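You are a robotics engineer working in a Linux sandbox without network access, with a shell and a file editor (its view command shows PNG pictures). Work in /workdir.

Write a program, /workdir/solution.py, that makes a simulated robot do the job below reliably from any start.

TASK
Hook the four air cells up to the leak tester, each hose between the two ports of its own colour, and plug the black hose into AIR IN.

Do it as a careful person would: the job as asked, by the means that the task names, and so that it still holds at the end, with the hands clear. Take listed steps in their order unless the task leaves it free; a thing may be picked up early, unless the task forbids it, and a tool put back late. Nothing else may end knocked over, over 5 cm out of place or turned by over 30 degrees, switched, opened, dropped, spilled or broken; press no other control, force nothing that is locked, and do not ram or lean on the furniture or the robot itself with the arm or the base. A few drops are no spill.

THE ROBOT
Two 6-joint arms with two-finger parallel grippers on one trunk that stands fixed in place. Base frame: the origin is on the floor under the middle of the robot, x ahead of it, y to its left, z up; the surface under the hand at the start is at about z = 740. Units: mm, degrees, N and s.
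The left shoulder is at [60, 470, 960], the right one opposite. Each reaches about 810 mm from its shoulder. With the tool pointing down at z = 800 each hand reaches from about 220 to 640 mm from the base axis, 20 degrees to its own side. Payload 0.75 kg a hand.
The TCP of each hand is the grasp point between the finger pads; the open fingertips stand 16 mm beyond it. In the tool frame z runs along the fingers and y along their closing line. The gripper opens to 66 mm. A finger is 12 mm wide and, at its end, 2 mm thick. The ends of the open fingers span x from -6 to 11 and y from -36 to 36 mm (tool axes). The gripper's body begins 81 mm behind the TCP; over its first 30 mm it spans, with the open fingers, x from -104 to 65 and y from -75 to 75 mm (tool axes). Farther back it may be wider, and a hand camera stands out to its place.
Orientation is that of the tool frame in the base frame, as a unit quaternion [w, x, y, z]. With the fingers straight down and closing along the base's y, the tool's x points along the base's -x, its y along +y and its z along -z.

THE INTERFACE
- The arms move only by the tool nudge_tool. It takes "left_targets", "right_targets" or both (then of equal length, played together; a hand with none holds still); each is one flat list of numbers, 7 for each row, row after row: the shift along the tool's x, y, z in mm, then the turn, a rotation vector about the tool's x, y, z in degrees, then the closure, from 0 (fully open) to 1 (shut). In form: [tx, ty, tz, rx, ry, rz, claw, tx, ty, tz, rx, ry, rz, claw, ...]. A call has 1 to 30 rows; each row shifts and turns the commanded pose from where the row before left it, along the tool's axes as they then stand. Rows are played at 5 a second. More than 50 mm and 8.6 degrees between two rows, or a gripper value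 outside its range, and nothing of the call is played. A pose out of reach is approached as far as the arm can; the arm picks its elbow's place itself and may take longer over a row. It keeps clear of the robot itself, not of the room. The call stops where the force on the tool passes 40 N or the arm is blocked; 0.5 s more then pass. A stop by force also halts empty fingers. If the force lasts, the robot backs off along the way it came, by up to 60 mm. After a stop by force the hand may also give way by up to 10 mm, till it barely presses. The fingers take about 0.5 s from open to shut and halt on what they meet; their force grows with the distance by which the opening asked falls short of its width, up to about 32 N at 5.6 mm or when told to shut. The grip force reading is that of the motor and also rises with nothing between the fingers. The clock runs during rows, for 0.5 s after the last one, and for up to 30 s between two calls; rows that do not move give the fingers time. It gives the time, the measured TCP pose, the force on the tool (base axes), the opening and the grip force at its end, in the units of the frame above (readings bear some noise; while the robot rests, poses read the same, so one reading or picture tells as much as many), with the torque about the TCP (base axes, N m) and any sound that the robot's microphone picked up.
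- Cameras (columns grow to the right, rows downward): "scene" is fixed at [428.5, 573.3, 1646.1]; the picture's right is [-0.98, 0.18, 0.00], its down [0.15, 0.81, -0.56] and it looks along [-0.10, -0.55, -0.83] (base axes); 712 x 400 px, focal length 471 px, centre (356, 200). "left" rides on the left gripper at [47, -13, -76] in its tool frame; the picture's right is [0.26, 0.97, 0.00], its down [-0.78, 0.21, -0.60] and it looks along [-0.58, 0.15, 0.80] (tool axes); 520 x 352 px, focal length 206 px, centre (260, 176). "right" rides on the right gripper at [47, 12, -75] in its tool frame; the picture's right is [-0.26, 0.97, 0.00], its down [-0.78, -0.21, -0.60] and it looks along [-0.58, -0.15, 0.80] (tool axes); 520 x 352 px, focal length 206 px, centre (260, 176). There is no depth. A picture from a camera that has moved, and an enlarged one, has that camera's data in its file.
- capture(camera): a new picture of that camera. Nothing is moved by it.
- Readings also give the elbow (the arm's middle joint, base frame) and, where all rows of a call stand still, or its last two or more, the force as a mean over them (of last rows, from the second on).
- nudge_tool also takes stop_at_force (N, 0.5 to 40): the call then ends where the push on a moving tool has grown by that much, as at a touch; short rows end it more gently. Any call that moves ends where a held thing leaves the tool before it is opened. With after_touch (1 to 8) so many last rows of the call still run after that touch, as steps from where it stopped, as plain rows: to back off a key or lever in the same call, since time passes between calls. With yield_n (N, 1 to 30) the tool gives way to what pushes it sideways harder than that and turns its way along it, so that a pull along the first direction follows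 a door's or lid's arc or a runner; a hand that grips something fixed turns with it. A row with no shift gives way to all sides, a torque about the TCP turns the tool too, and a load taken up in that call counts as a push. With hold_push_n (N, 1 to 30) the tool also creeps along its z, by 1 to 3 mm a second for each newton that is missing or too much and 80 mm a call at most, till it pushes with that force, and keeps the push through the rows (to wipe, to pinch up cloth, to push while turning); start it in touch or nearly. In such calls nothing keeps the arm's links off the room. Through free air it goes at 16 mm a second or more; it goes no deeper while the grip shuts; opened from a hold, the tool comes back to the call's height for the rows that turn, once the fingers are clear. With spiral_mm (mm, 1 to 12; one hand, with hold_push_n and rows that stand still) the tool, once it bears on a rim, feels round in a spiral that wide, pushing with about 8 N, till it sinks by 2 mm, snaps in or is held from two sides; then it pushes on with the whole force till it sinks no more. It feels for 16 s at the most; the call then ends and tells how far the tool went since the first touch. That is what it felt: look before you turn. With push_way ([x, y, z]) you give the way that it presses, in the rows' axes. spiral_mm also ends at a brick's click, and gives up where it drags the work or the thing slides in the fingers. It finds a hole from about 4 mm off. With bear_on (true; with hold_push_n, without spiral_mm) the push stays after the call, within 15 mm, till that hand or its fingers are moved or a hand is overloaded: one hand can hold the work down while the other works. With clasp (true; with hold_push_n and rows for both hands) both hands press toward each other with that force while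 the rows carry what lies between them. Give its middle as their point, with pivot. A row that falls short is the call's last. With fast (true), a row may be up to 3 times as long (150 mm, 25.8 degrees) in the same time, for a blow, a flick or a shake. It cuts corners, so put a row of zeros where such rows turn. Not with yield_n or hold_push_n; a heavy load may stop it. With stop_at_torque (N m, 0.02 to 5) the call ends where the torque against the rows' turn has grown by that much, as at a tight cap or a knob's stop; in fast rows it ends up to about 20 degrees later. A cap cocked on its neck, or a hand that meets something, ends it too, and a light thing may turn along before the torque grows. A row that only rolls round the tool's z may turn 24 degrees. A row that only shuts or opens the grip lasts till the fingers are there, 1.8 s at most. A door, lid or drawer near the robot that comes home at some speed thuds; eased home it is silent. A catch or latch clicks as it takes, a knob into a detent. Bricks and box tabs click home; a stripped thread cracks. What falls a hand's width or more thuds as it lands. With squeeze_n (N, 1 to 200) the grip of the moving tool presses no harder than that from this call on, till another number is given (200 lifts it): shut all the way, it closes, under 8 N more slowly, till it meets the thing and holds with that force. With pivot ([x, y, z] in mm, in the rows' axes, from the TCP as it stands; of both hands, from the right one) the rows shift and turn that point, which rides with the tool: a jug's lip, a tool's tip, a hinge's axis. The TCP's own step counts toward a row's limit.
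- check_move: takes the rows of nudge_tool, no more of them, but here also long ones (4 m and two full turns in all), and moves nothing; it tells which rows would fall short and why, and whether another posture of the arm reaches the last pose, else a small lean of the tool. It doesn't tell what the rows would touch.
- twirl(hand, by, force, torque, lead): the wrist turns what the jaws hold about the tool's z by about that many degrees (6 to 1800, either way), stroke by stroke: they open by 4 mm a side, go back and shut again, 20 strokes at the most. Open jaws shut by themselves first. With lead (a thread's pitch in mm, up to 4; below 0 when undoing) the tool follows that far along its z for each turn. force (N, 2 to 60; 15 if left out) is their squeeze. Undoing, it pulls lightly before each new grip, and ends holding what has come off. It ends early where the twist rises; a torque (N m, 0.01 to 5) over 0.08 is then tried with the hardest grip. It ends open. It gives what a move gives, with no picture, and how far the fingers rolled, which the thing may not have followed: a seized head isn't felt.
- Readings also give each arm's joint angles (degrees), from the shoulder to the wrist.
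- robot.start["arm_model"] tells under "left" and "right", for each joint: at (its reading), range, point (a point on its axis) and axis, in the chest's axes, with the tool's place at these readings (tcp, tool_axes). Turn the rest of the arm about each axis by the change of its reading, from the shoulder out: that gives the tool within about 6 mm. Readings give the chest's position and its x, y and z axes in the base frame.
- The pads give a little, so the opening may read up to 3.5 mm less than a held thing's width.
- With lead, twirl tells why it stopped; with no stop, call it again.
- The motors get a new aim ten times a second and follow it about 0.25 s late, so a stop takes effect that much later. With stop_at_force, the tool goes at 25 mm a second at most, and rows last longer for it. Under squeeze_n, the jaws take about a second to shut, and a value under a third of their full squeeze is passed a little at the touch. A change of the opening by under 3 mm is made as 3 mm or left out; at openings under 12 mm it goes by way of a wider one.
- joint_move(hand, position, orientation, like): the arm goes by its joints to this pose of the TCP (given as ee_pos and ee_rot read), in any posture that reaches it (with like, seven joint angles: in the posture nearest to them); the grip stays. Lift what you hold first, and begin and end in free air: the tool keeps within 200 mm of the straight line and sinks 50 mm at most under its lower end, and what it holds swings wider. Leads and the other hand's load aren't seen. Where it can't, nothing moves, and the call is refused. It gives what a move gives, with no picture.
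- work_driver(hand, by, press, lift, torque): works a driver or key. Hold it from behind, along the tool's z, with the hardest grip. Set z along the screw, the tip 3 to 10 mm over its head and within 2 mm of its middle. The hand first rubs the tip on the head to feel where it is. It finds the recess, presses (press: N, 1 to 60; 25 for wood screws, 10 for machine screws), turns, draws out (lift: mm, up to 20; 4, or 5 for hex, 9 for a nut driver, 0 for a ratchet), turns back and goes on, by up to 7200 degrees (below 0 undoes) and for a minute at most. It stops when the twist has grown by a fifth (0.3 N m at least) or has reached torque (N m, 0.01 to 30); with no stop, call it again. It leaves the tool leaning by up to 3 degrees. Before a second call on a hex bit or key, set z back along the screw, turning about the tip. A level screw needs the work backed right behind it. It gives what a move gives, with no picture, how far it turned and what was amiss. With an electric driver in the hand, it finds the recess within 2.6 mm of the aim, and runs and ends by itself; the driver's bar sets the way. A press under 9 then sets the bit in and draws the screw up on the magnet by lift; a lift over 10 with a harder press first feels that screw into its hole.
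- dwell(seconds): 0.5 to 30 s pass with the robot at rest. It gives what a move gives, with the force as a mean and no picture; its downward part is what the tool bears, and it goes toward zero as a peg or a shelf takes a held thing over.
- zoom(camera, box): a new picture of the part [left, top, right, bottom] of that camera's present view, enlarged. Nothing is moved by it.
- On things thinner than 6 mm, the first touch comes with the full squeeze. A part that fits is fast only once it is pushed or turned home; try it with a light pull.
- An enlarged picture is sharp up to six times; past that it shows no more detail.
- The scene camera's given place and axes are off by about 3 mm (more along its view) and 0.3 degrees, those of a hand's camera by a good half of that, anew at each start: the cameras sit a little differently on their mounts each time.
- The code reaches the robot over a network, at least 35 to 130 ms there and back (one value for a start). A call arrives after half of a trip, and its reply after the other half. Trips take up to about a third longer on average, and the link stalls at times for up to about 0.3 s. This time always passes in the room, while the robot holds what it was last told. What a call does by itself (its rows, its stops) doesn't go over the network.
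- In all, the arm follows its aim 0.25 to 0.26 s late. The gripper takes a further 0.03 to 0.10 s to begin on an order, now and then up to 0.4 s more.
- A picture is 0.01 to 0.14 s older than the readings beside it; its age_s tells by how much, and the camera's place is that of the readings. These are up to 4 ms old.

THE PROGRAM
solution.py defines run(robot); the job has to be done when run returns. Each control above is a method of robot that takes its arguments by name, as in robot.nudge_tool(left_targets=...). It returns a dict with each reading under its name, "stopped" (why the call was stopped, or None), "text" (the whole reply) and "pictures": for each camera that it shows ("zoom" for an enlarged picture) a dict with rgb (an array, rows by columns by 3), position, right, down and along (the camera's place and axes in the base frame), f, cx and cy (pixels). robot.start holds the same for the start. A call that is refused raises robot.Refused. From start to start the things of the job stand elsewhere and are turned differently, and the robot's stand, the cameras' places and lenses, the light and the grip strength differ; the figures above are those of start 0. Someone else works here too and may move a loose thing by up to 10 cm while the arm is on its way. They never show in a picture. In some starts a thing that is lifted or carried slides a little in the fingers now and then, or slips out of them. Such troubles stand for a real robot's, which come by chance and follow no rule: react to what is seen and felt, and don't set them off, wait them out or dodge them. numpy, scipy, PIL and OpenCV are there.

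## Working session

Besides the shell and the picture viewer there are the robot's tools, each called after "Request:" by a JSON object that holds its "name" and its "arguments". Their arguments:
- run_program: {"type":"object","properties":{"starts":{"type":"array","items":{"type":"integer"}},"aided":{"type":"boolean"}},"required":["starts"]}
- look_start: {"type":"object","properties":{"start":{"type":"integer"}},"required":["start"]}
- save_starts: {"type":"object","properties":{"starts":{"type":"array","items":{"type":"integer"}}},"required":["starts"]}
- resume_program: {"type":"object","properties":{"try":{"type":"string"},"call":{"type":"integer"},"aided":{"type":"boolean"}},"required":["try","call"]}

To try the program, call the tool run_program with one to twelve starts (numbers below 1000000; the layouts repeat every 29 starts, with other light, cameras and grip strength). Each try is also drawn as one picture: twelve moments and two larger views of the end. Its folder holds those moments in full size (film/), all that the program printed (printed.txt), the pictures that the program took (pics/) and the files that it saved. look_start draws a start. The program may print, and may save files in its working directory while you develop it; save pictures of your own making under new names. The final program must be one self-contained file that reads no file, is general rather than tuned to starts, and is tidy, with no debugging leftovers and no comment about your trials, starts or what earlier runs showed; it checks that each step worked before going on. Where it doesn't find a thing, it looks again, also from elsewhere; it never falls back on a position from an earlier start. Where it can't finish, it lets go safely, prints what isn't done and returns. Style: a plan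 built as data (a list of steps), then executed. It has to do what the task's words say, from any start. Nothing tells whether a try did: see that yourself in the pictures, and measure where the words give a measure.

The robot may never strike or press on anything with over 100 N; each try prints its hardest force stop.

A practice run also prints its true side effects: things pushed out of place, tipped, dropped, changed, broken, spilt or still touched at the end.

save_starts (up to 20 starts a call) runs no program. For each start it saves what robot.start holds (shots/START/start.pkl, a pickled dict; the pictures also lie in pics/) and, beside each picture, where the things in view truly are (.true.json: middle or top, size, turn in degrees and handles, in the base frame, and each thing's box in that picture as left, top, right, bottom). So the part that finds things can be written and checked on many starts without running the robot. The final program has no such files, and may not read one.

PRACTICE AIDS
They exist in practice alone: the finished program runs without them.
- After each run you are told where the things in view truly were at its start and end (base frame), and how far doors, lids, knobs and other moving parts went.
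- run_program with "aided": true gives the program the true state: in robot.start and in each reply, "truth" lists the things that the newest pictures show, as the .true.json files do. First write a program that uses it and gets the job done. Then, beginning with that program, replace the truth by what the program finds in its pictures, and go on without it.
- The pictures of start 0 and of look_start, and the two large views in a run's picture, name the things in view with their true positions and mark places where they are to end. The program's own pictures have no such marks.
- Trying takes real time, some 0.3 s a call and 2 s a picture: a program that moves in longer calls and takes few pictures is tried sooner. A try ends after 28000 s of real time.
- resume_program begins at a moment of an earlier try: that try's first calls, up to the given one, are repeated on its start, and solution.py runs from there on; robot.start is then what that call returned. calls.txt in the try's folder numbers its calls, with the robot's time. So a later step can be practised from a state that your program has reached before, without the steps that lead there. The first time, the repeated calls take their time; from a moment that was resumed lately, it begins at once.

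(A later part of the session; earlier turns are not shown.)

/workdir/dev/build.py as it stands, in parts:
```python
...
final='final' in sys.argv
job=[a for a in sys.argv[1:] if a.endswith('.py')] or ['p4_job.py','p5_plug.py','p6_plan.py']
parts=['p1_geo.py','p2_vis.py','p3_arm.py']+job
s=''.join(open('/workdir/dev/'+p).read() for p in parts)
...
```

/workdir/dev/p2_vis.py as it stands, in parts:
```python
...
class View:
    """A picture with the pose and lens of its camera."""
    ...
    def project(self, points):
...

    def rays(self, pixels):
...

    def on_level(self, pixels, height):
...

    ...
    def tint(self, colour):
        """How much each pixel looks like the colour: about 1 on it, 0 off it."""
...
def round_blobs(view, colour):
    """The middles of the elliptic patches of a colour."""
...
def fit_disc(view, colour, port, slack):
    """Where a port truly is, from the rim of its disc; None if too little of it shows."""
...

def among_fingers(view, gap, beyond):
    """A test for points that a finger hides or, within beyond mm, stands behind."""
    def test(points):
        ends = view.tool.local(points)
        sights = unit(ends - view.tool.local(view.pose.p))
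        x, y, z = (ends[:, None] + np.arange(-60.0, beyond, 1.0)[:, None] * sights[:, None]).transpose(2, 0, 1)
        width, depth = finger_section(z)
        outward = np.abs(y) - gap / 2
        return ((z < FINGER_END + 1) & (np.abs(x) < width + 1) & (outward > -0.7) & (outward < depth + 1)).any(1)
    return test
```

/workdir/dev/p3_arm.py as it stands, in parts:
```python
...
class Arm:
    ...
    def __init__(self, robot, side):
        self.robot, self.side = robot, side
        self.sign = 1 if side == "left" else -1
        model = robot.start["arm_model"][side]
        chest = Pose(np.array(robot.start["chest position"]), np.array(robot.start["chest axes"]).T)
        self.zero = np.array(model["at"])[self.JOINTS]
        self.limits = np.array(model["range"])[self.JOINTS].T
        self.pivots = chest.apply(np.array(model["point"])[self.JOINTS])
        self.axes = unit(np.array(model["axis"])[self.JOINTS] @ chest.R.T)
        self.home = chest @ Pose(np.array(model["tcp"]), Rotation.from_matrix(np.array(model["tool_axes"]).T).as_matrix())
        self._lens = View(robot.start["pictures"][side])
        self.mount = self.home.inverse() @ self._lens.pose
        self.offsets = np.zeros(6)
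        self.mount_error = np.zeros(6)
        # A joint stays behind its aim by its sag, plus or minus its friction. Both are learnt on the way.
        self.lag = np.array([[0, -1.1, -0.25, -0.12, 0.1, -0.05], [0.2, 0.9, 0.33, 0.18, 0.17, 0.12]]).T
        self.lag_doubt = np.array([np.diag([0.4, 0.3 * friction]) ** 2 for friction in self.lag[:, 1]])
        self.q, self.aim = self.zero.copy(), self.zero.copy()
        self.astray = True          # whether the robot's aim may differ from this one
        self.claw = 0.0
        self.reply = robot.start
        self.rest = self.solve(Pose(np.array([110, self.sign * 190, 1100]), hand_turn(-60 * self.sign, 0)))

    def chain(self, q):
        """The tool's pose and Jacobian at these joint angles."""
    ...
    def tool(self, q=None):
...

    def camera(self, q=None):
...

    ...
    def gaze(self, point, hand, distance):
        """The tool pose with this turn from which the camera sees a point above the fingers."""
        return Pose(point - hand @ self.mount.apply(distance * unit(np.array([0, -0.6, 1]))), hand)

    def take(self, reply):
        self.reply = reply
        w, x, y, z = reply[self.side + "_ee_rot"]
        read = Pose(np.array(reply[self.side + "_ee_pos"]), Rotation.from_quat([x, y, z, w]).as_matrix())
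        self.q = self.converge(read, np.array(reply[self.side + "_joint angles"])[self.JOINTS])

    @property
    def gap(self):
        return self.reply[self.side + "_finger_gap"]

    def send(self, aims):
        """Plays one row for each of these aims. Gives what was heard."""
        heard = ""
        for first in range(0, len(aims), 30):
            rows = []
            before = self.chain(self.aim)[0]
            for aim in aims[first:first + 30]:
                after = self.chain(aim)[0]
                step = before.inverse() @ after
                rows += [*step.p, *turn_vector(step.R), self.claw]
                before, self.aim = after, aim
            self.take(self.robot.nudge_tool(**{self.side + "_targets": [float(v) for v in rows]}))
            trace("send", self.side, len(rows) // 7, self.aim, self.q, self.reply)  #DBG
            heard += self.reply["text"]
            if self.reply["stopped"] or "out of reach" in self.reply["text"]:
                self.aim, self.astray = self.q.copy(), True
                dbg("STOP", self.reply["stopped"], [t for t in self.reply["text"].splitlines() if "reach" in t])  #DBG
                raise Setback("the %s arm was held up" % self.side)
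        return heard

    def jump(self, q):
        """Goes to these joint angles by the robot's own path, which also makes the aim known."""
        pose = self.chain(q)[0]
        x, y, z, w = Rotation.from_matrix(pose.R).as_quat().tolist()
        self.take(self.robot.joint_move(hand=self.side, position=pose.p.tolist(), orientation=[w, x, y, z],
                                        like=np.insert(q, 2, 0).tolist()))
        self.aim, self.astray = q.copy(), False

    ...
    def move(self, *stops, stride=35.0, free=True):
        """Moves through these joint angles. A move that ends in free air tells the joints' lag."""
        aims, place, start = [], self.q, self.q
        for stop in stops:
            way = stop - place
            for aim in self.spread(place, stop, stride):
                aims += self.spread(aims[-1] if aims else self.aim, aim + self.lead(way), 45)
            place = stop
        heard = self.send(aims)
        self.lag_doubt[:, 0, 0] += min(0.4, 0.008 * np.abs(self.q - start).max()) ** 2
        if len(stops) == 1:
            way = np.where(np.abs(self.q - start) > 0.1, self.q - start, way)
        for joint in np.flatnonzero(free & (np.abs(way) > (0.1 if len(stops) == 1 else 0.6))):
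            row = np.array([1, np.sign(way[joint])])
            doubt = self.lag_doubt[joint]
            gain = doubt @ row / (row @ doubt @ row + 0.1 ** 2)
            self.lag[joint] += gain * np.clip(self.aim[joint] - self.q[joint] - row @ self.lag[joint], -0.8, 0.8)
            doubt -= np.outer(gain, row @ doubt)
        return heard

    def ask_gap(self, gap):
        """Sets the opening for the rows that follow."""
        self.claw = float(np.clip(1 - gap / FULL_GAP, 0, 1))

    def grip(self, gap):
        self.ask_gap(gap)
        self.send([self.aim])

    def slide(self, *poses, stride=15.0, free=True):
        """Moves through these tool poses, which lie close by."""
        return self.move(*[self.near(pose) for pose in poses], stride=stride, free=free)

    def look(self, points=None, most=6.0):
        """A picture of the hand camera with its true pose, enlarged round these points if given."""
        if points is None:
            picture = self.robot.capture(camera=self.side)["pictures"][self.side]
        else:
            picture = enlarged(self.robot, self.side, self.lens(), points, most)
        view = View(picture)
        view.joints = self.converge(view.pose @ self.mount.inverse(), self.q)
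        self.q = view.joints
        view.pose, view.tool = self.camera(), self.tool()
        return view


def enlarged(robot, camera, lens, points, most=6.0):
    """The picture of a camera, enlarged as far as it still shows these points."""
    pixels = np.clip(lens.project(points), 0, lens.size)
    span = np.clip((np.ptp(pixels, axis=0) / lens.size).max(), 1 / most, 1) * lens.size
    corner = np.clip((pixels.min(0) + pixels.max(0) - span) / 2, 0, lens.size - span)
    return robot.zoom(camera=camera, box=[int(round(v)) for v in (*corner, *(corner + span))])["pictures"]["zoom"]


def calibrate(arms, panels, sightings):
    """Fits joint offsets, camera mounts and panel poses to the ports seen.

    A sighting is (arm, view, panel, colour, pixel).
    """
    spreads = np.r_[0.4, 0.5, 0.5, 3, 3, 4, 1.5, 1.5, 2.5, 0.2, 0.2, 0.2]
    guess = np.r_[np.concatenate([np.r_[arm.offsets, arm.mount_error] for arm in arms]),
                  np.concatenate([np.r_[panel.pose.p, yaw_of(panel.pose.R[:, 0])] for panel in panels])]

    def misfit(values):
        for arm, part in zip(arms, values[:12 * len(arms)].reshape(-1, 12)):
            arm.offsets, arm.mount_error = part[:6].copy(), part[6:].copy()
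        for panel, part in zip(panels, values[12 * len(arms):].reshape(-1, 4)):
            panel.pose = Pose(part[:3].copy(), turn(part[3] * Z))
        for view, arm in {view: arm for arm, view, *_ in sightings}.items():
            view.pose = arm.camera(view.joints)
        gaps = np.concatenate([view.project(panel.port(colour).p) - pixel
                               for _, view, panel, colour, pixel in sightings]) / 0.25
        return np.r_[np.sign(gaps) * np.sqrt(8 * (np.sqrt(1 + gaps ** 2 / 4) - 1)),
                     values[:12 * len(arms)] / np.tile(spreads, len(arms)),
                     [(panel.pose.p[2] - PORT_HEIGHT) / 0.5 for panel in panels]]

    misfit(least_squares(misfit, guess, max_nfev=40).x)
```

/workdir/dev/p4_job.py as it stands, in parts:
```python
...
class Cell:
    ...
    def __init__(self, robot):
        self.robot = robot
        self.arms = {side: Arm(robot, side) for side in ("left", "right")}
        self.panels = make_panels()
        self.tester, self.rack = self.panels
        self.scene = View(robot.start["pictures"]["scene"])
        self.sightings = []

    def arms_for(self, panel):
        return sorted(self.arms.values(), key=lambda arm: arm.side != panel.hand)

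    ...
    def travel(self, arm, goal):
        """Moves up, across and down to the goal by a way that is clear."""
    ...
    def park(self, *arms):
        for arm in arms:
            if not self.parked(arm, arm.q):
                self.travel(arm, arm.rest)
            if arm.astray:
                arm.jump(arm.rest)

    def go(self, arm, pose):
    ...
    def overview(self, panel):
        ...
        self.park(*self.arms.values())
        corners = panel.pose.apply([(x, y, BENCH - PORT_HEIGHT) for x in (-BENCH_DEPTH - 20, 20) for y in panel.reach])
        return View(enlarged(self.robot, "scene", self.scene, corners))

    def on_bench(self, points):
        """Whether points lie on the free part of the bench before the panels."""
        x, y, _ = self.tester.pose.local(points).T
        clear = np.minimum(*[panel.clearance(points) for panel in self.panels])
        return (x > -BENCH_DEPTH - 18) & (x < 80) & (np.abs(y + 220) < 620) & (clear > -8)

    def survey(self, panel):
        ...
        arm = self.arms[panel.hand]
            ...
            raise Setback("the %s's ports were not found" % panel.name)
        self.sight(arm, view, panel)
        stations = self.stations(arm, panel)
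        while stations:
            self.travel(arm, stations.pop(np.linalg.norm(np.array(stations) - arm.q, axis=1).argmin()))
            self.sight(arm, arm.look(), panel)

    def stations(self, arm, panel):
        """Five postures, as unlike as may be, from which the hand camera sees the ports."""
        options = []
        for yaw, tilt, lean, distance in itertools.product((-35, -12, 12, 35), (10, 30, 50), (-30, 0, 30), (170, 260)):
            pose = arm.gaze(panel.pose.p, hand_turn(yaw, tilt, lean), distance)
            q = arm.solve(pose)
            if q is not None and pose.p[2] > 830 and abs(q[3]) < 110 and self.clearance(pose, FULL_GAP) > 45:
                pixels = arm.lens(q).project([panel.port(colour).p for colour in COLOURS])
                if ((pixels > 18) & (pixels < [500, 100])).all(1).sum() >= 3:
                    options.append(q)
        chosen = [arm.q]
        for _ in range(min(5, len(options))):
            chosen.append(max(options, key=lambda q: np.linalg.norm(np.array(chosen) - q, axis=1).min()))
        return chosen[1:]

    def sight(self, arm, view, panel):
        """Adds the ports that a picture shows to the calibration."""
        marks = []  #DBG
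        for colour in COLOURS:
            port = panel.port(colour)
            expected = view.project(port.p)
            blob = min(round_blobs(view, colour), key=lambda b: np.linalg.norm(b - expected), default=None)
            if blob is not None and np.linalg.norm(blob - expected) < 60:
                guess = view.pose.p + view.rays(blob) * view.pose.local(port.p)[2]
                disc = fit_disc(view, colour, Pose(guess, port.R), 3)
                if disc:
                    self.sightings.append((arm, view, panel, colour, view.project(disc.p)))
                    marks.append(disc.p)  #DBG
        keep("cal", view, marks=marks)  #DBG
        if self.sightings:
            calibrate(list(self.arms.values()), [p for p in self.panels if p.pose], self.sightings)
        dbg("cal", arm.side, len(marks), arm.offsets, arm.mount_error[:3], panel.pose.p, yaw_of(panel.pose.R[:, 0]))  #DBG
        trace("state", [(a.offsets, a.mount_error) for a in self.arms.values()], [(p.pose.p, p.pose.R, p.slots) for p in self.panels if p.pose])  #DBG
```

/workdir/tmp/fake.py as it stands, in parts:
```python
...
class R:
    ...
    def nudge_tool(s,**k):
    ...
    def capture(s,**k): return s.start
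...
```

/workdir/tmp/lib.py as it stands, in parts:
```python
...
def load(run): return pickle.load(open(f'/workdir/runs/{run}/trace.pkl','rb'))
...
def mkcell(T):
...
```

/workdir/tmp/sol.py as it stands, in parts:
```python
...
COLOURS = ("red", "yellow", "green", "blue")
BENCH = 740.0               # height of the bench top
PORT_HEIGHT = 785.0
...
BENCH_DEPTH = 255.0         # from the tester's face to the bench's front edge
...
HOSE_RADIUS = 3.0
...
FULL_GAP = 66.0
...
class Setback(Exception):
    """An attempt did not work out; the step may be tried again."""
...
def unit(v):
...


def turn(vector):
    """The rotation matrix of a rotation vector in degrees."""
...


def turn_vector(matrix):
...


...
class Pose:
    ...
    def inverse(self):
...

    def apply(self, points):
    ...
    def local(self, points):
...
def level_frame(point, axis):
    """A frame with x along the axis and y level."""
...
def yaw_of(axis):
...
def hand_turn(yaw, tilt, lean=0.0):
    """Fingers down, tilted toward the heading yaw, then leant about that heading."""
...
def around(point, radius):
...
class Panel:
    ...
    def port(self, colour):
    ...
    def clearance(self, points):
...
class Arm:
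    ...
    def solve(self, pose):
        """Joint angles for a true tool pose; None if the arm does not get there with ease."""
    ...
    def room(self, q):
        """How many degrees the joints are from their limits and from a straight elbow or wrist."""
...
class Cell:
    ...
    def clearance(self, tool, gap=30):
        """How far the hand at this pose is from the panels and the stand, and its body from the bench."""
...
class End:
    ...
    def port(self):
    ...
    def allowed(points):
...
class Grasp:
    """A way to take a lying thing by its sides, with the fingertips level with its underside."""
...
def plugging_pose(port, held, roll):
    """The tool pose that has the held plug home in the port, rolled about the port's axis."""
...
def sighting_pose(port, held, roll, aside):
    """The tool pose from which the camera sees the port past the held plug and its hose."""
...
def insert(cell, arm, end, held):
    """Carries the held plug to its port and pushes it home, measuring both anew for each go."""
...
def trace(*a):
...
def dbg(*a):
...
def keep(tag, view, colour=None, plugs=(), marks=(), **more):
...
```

View /workdir/tmp/odd.png

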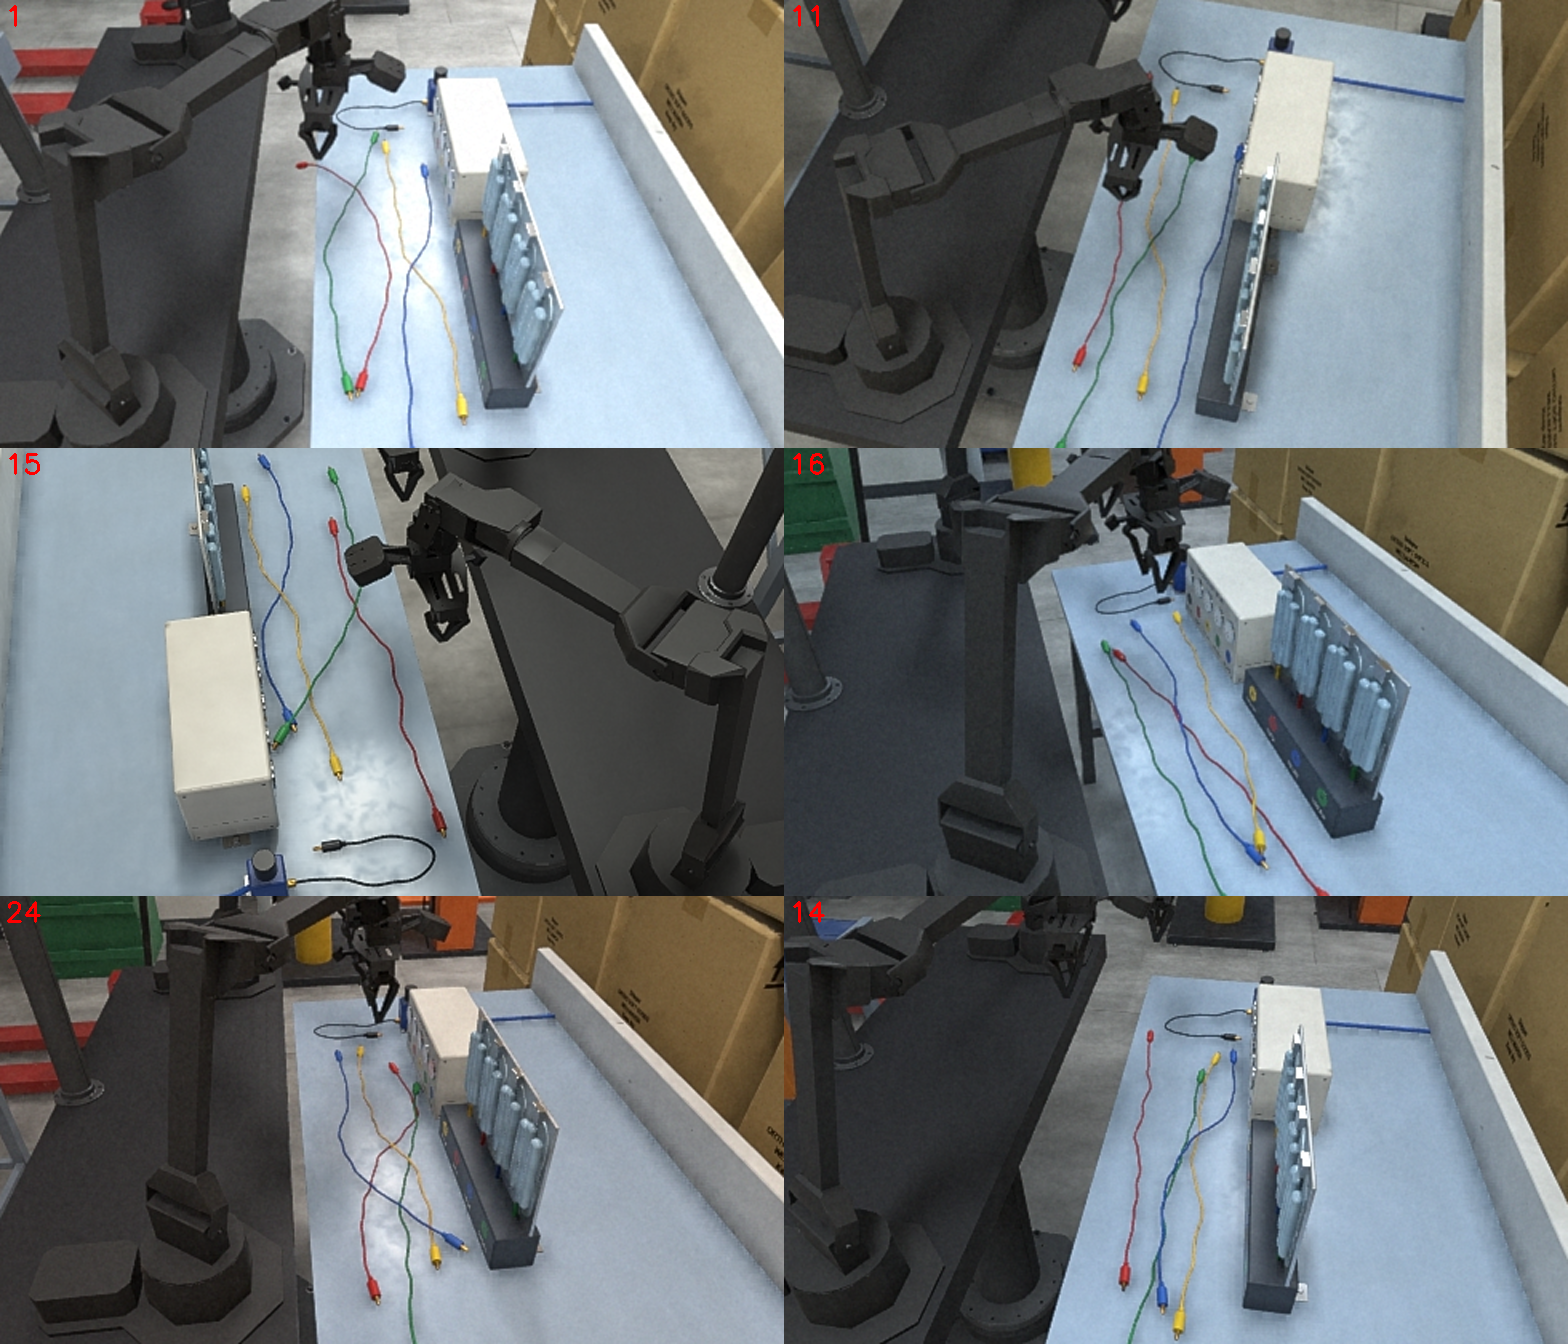

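```bash
cd /workdir && cat > tmp/t30.py <<'E'
import sys; sys.path.insert(0,'tmp')
from lib import *
import json,glob,time
T=load('012_start8'); c=mkcell(T)
for a in c.arms.values(): a.offsets[:]=0
mids=[]
for n in range(29):
    L=json.load(open(glob.glob(f'shots/{n}/pics/*scene*.true.json')[0]))['things']
    bh=[t for t in L if t['name']=='black hose'][0]; cs=np.array(bh['corners']); out=cs[cs[:,2].argmax()]
    mid=out-[-8,248,0]; mid[2]=785; mids.append((round(mid[0]),round(mid[1]),n))
print(sorted(mids))
for x,y in ((462,2),(462,52),(462,202),(512,52),(562,102),(562,152),(562,202)):
    mid=np.array([x,y,785.]); c.tester.pose=Pose(mid,np.eye(3)); c.rack.pose=Pose(mid+[0,-352,0],np.eye(3))
    print(x,y)
    for P in c.panels:
        s=[]
        for col in P.slots:
            r=[]
            for arm in c.arms.values():
                held=Grasp(arm,40).held(level_frame(748*Z,X)); best=(-99,0)
                for roll in (0,12,-12,24,-24,36,-36):
                    home=plugging_pose(P.port(col),held,roll)
                    qs=[arm.solve(p) for p in (home,sighting_pose(P.port(col),held,roll,22),sighting_pose(P.port(col),held,roll,-22))]
                    if all(q is not None for q in qs) and c.clearance(home,25)>1:
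                        best=max(best,(round(min(25,*[arm.room(q) for q in qs])-.2*abs(roll)),roll,round(min(arm.room(q) for q in qs)),round(c.clearance(home,25))))
                r.append('-' if best[0]<-50 else '%s%d/r%d/c%d'%(arm.side[0],*best[1:]))
            s.append(col[:3]+':'+','.join(r))
        print('  ',' '.join(s))
E
python3 tmp/t30.py; grep -n "STOP\|SETBACK" -B3 runs/014_start8/dbg.txt | head -70; grep -h "down\|shut" runs/014_start0/dbg.txt | head -24
```

```text
[(462, 52, 0), (462, 52, 2), (462, 52, 4), (462, 52, 19), (462, 102, 5), (462, 102, 10), (462, 102, 13), (462, 102, 24), (462, 152, 21), (462, 152, 25), (462, 202, 20), (512, 2, 6), (512, 52, 7), (512, 102, 9), (512, 102, 11), (512, 102, 16), (512, 102, 18), (512, 102, 27), (512, 102, 28), (512, 152, 8), (512, 152, 22), (562, 52, 17), (562, 52, 26), (562, 102, 1), (562, 102, 3), (562, 102, 15), (562, 152, 12), (562, 152, 14), (562, 152, 23)]
462 2
   bla:l12/r25/c5,r36/r6/c5 red:l0/r22/c5,r24/r13/c5 yel:l-12/r19/c5,r12/r18/c5 gre:l-24/r14/c5,r0/r22/c5 blu:l-36/r7/c5,r0/r24/c5
   yel:-,r-12/r26/c5 red:-,r-24/r30/c5 blu:-,r-24/r25/c5 gre:-,r36/r31/c5
462 52
   bla:l12/r30/c5,- red:l0/r24/c5,r36/r7/c5 yel:l0/r21/c5,r24/r14/c5 gre:l-12/r18/c5,r12/r19/c5 blu:l-24/r12/c5,r0/r23/c5
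   yel:-,r-12/r30/c5 red:-,r-12/r23/c5 blu:-,r-24/r28/c5 gre:-,r36/r27/c5
462 202
   bla:l24/r29/c5,- red:l24/r34/c5,- yel:l12/r27/c5,- gre:l12/r28/c5,- blu:l0/r26/c5,r24/r8/c5
   yel:l-12/r15/c5,r12/r21/c5 red:l-36/r8/c5,r0/r24/c5 blu:-,r-12/r28/c5 gre:-,r-24/r32/c5
512 52
   bla:l12/r26/c5,- red:l0/r23/c5,r36/r1/c5 yel:l0/r17/c5,r24/r9/c5 gre:l-12/r13/c5,r12/r15/c5 blu:l-24/r7/c5,r0/r18/c5
   yel:-,r-12/r27/c5 red:-,r-24/r30/c5 blu:-,r-24/r26/c5 gre:-,r36/r26/c5
562 102
   bla:l12/r24/c5,- red:l12/r20/c5,- yel:l0/r18/c5,- gre:l-12/r14/c5,r24/r3/c5 blu:l-24/r9/c5,r12/r10/c5
   yel:-,r0/r20/c5 red:-,r-12/r25/c5 blu:-,r-24/r28/c5 gre:-,r-36/r29/c5
562 152
   bla:l24/r26/c5,- red:l12/r25/c5,- yel:l0/r19/c5,- gre:l0/r17/c5,- blu:l-12/r13/c5,r24/r5/c5
   yel:l-36/r1/c5,r0/r14/c5 red:-,r0/r18/c5 blu:-,r-12/r22/c5 gre:-,r-24/r26/c5
562 202
   bla:l24/r26/c5,- red:l24/r25/c5,- yel:l12/r25/c5,- gre:l0/r20/c5,- blu:l0/r16/c5,-
   yel:l-24/r8/c5,r12/r11/c5 red:-,r0/r19/c5 blu:-,r-12/r24/c5 gre:-,r-24/r27/c5
95-GRASP left 40 0 0.00 direct ease 10.68
96-  pic 34 seek
97-seek []
98:SETBACK the blue hose's plug for the tester is not where it was seen
--
271-seek [(300.1, -396.8, 745.9, -83, 2)]
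272-above [-0.33  1.11 -1.95]
273-down [3.06 1.78 1.72] [-12.9, -5.7, 25.7]
274:STOP stopped in row 1 (right hand): the force on the tool passed its limit at 46 N (the readings are from after the stop); the commanded pose is now the measured one []
275:SETBACK the right arm was held up
--
349-seek [(473.0, 299.8, 745.9, -8, 3)]
350-above [ 2.87  0.09 -1.71]
351-down [-1.96  0.26  1.44] [-15.9, 5.6, 22.4]
352:STOP stopped in row 1 (left hand): the force on the tool passed its limit at 56 N (the readings are from after the stop); the commanded pose is now the measured one []
353:SETBACK the left arm was held up
down [-0.15 -0.   -1.09] [-9.7, 14.1, 6.8]
shut [ 2.56 -1.4  -2.89] 14.60
down [ 0.75 -1.49  1.39] [-7.7, 9.7, 12.8]
shut [ 0.45 -1.89  1.39] 14.80
down [ 0.02  0.04 -1.69] [5.8, -3.1, 10.2]
shut [ 1.02 -1.25 -3.09] 14.60
down [0.95 0.43 1.05] [-12.3, 20.8, 13.9]
shut [-0.05 -0.18  0.95] 14.60
down [0.09 1.73 1.17] [-12.6, 14.6, 11.9]
shut [-0.31  1.53  1.17] 14.60
down [1.01 0.24 1.01] [-8.2, 17.1, 10.1]
shut [-0.38 -0.37  1.01] 14.60
down [ 1.51 -1.58  1.96] [-13.1, -2.6, 19.4]
shut [ 1.61 -1.59  1.47] 14.60
down [ 0.41 -1.73  1.76] [-9.7, -2.5, 20.8]
shut [ 1.73 -0.83  1.48] 14.60
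down [2.41 1.1  1.79] [-8.3, -2.4, 26.8]
shut [2.   1.07 1.69] 14.60
down [ 0.67 -0.56  1.66] [-7.1, -12.6, 16.7]
shut [ 1.27 -0.37  0.86] 14.60
down [ 0.45 -0.22  1.09] [-10.3, 16.6, 14.3]
shut [0.24 0.57 1.1 ] 14.80
down [0.24 0.17 0.96] [-11.0, 12.8, 11.5]
shut [-0.96  0.57  0.76] 14.80
```

```bash
cd /workdir && cp -r dev dev_014 && python3 - <<'E'
import re
def sub(f,a,b,n=1):
    s=open('dev/'+f).read(); assert s.count(a)>=1,(f,a); open('dev/'+f,'w').write(s.replace(a,b,n))
def cut(f,a,b,new):
    s=open('dev/'+f).read(); i=s.index(a); j=s.index(b,i) if b else len(s); open('dev/'+f,'w').write(s[:i]+new+s[j:])

# ---- arm
f='p3_arm.py'
sub(f,"""        self.astray = True          # whether the robot's aim may differ from this one
""","")
cut(f,"    def send(self, aims):","    def jump(",'''    def send(self, aims):
        """Plays one row for each of these aims."""
        for first in range(0, len(aims), 30):
            rows = []
            before = self.chain(self.aim)[0]
            for aim in aims[first:first + 30]:
                after = self.chain(aim)[0]
                step = before.inverse() @ after
                rows += [*step.p, *turn_vector(step.R), self.claw]
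                before, self.aim = after, aim
            reply = self.robot.nudge_tool(**{self.side + "_targets": [float(v) for v in rows]})
            self.take(reply)
            trace("send", self.side, len(rows) // 7, self.aim, self.q, self.reply)  #DBG
            if reply["stopped"] or "out of reach" in reply["text"]:
                dbg("STOP", reply["stopped"], [t for t in reply["text"].splitlines() if "reach" in t], self.tool().p)  #DBG
                self.jump(self.q + self.lag[:, 0])
                dbg("resynced", self.tool().p, self.aim - self.q, self.reply["time"] - reply["time"], self.force)  #DBG
                raise Setback("the %s arm was held up" % self.side)

''')
sub(f,"""        self.reply = reply
        w, x""","""        self.reply = reply
        self.snaps += "snap" in reply["text"]
        w, x""")
sub(f,"""        self.reply = robot.start
""","""        self.snaps = 0              # how often a snap has been heard
        self.reply = robot.start
""")
sub(f,"""    def send(self""","""    @property
    def force(self):
        return np.array(self.reply[self.side + "_force"])

    def send(self""")
sub(f,"self.aim, self.astray = q.copy(), False","self.aim = q.copy()")
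sub(f,"        heard = self.send(aims)\n","        self.send(aims)\n")
sub(f,"        return heard\n\n    def ask_gap","\n    def ask_gap")
cut(f,"    def grip(self","    def slide(",'''    def grip(self, gap):
        """Takes any push off the tool, then opens or shuts the fingers."""
        self.move(self.q, free=False)
        self.ask_gap(gap)
        self.send([self.aim])

''')
sub(f,"        return self.move(*[self.near","        self.move(*[self.near")
cut(f,"    def look(self","def calibrate(",'''    def look(self, points=None, most=6.0):
        """A picture of the hand camera with its true pose, enlarged round these points if given."""
        if points is None:
            reply = self.robot.capture(camera=self.side)
        else:
            reply = self.robot.zoom(camera=self.side, box=box_round(self.lens(), points, most))
        self.take(reply)
        view = View(reply["pictures"][self.side if points is None else "zoom"])
        view.joints, view.pose, view.tool = self.q, self.camera(), self.tool()
        return view


def box_round(lens, points, most=6.0):
    """The least part of a camera's picture that still shows these points."""
    pixels = np.clip(lens.project(points), 0, lens.size)
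    span = np.clip((np.ptp(pixels, axis=0) / lens.size).max(), 1 / most, 1) * lens.size
    corner = np.clip((pixels.min(0) + pixels.max(0) - span) / 2, 0, lens.size - span)
    return [int(round(v)) for v in (*corner, *(corner + span))]


''')
cut(f,"def calibrate(",None,'''def calibrate(arms, panels, sightings):
    """Fits joint offsets, camera mounts and panel poses to the ports seen.

    A sighting is (arm, view, panel, colour, where the port seemed to be in the camera's frame).
    """
    spreads = np.r_[0.4, 0.5, 0.5, 3, 3, 4, 1.5, 1.5, 2.5, 0.2, 0.2, 0.2]
    guess = np.r_[np.concatenate([np.r_[arm.offsets, arm.mount_error] for arm in arms]),
                  np.concatenate([np.r_[panel.pose.p, yaw_of(panel.pose.R[:, 0])] for panel in panels])]
    seen = np.array([sighting[-1] for sighting in sightings])
    distances = np.linalg.norm(seen, axis=1, keepdims=True)

    def misfit(values):
        for arm, part in zip(arms, values[:12 * len(arms)].reshape(-1, 12)):
            arm.offsets, arm.mount_error = part[:6].copy(), part[6:].copy()
        for panel, part in zip(panels, values[12 * len(arms):].reshape(-1, 4)):
            panel.pose = Pose(part[:3].copy(), turn(part[3] * Z))
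        for view, arm in {view: arm for arm, view, *_ in sightings}.items():
            view.pose = arm.camera(view.joints)
        expected = np.array([view.pose.local(panel.port(colour).p) for _, view, panel, colour, _ in sightings])
        gaps = ((unit(expected) - seen / distances) * distances).ravel() / 0.2
        return np.r_[np.sign(gaps) * np.sqrt(8 * (np.sqrt(1 + gaps ** 2 / 4) - 1)),
                     values[:12 * len(arms)] / np.tile(spreads, len(arms)),
                     [(panel.pose.p[2] - PORT_HEIGHT) / 0.5 for panel in panels]]

    misfit(least_squares(misfit, guess, max_nfev=40).x)
''')

# ---- cell
f='p4_job.py'
sub(f,"""        self.sightings = []
""","""        self.sightings = []
        for arm in self.arms.values():
            arm.jump(arm.rest)
""")
sub(f,"""            if arm.astray:
                arm.jump(arm.rest)
""","")
sub(f,"""        return View(enlarged(self.robot, "scene", self.scene, corners))""",
"""        return View(self.robot.zoom(camera="scene", box=box_round(self.scene, corners))["pictures"]["zoom"])""")
cut(f,"        self.sight(arm, view, panel)\n        stations",None,'''        self.sight(arm, view, panel)
        stations = self.stations(arm, panel)
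        while stations:
            self.travel(arm, stations.pop(np.linalg.norm(np.array(stations) - arm.q, axis=1).argmin()))
            ports = self.ports_in_sight(arm, arm.q, panel)
            if ports:
                self.sight(arm, arm.look(np.vstack([around(port, 26) for port in ports])), panel)

    def ports_in_sight(self, arm, q, panel):
        """The coloured ports that the hand camera would see clear of the fingers and not too aslant."""
        lens = arm.lens(q)
        ports = np.array([panel.port(colour).p for colour in COLOURS])
        pixels = lens.project(ports)
        facing = unit(ports - lens.pose.p) @ panel.pose.R[:, 0] > 0.5
        return list(ports[facing & ((pixels > 16) & (pixels < [504, 105])).all(1)])

    def stations(self, arm, panel):
        """Postures, as unlike as may be, from which the hand camera sees the ports."""
        options = []
        for yaw, tilt, lean, distance, y in itertools.product(
                (-25, 0, 25), (20, 35, 50), (-30, 0, 30), (165, 240), (-panel.pitch, panel.pitch / 2)):
            pose = arm.gaze(panel.pose.apply(y * Y), hand_turn(yaw, tilt, lean), distance)
            q = arm.solve(pose)
            if q is not None and pose.p[2] > 812 and abs(q[3]) < 110 and self.clearance(pose, FULL_GAP) > 35:
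                if len(self.ports_in_sight(arm, q, panel)) >= 3:
                    options.append(q)
        chosen = [arm.q]
        for _ in range(min(7, len(options))):
            chosen.append(max(options, key=lambda q: np.linalg.norm(np.array(chosen) - q, axis=1).min()))
        return chosen[1:]

    def sight(self, arm, view, panel):
        """Looks for the panel's ports in a picture and calibrates on them."""
        discs = {}
        for colour in COLOURS:
            port = panel.port(colour)
            blobs = [view.pose.p + view.rays(blob) * view.pose.local(port.p)[2] for blob in round_blobs(view, colour)]
            guess = min(blobs, key=lambda blob: np.linalg.norm(blob - port.p), default=None)
            if guess is not None and np.linalg.norm(guess - port.p) < 60:
                discs[colour] = fit_disc(view, colour, Pose(guess, port.R), 3)
        keep("cal", view, marks=[d.p for d in discs.values() if d])  #DBG
        self.learn(arm, view, panel, discs)

    def learn(self, arm, view, panel, discs):
        """Adds measured ports to the calibration."""
        found = [(arm, view, panel, colour, view.pose.local(disc.p)) for colour, disc in discs.items() if disc]
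        self.sightings += found
        if found:
            calibrate(list(self.arms.values()), [p for p in self.panels if p.pose], self.sightings)
        dbg("cal", arm.side, len(found), arm.offsets, arm.mount_error[:3], panel.pose.p, yaw_of(panel.pose.R[:, 0]), "res", np.array([np.linalg.norm(np.cross(unit(s[4]), view.pose.local(panel.port(s[3]).p))) for s in found]))  #DBG
        trace("state", [(a.offsets, a.mount_error) for a in self.arms.values()], [(p.pose.p, p.pose.R, p.slots) for p in self.panels if p.pose], [(s[0].side, s[1].joints, s[2].name, s[3], s[4]) for s in found])  #DBG
''')
sub(f,"(x > -BENCH_DEPTH - 18)","(x > -BENCH_DEPTH - overhang)")
sub(f,"def on_bench(self, points):","def on_bench(self, points, overhang):")
sub(f,'''"""Whether points lie on the free part of the bench before the panels."""''','''"""Whether points lie on the free part of the bench before the panels, or this far beyond its edge."""''')
sub(f,"(-BENCH_DEPTH - 20, 20)","(-BENCH_DEPTH - 45, 20)")

# ---- vision
f='p2_vis.py'
sub(f,"\n\n\ndef among_fingers",'''

def find_stretches(view, colour, allowed):
    """Frames along the stretches of a hose that lie straight on the bench where allowed(points) holds."""
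    points = view.on_level(np.argwhere(view.tint(colour) > 0.4)[:, ::-1], BENCH + HOSE_RADIUS)
    points = points[allowed(points)]
    stretches = []
    for seed in points[np.unique(np.round(points / 10), axis=0, return_index=True)[1]]:
        near = points[np.linalg.norm(points - seed, axis=1) < 16]
        if len(near) > 15:
            spreads, axes = np.linalg.eigh(np.cov(near.T))
            if spreads[2] > 7 ** 2 and spreads[1] < 3.2 ** 2:
                stretches.append(level_frame(near.mean(0), axes[:, 2]))
    return stretches


def among_fingers''')
E
python3 - <<'E'
s=open('/workdir/dev/p2_vis.py').read()
i=s.index('def find_stretches'); print(repr(s[i-80:i+20]))
E
```

```text
'\n            kept.append((merit, plug))\n    return [plug for _, plug in kept]\n\n\ndef find_stretches(v'
```

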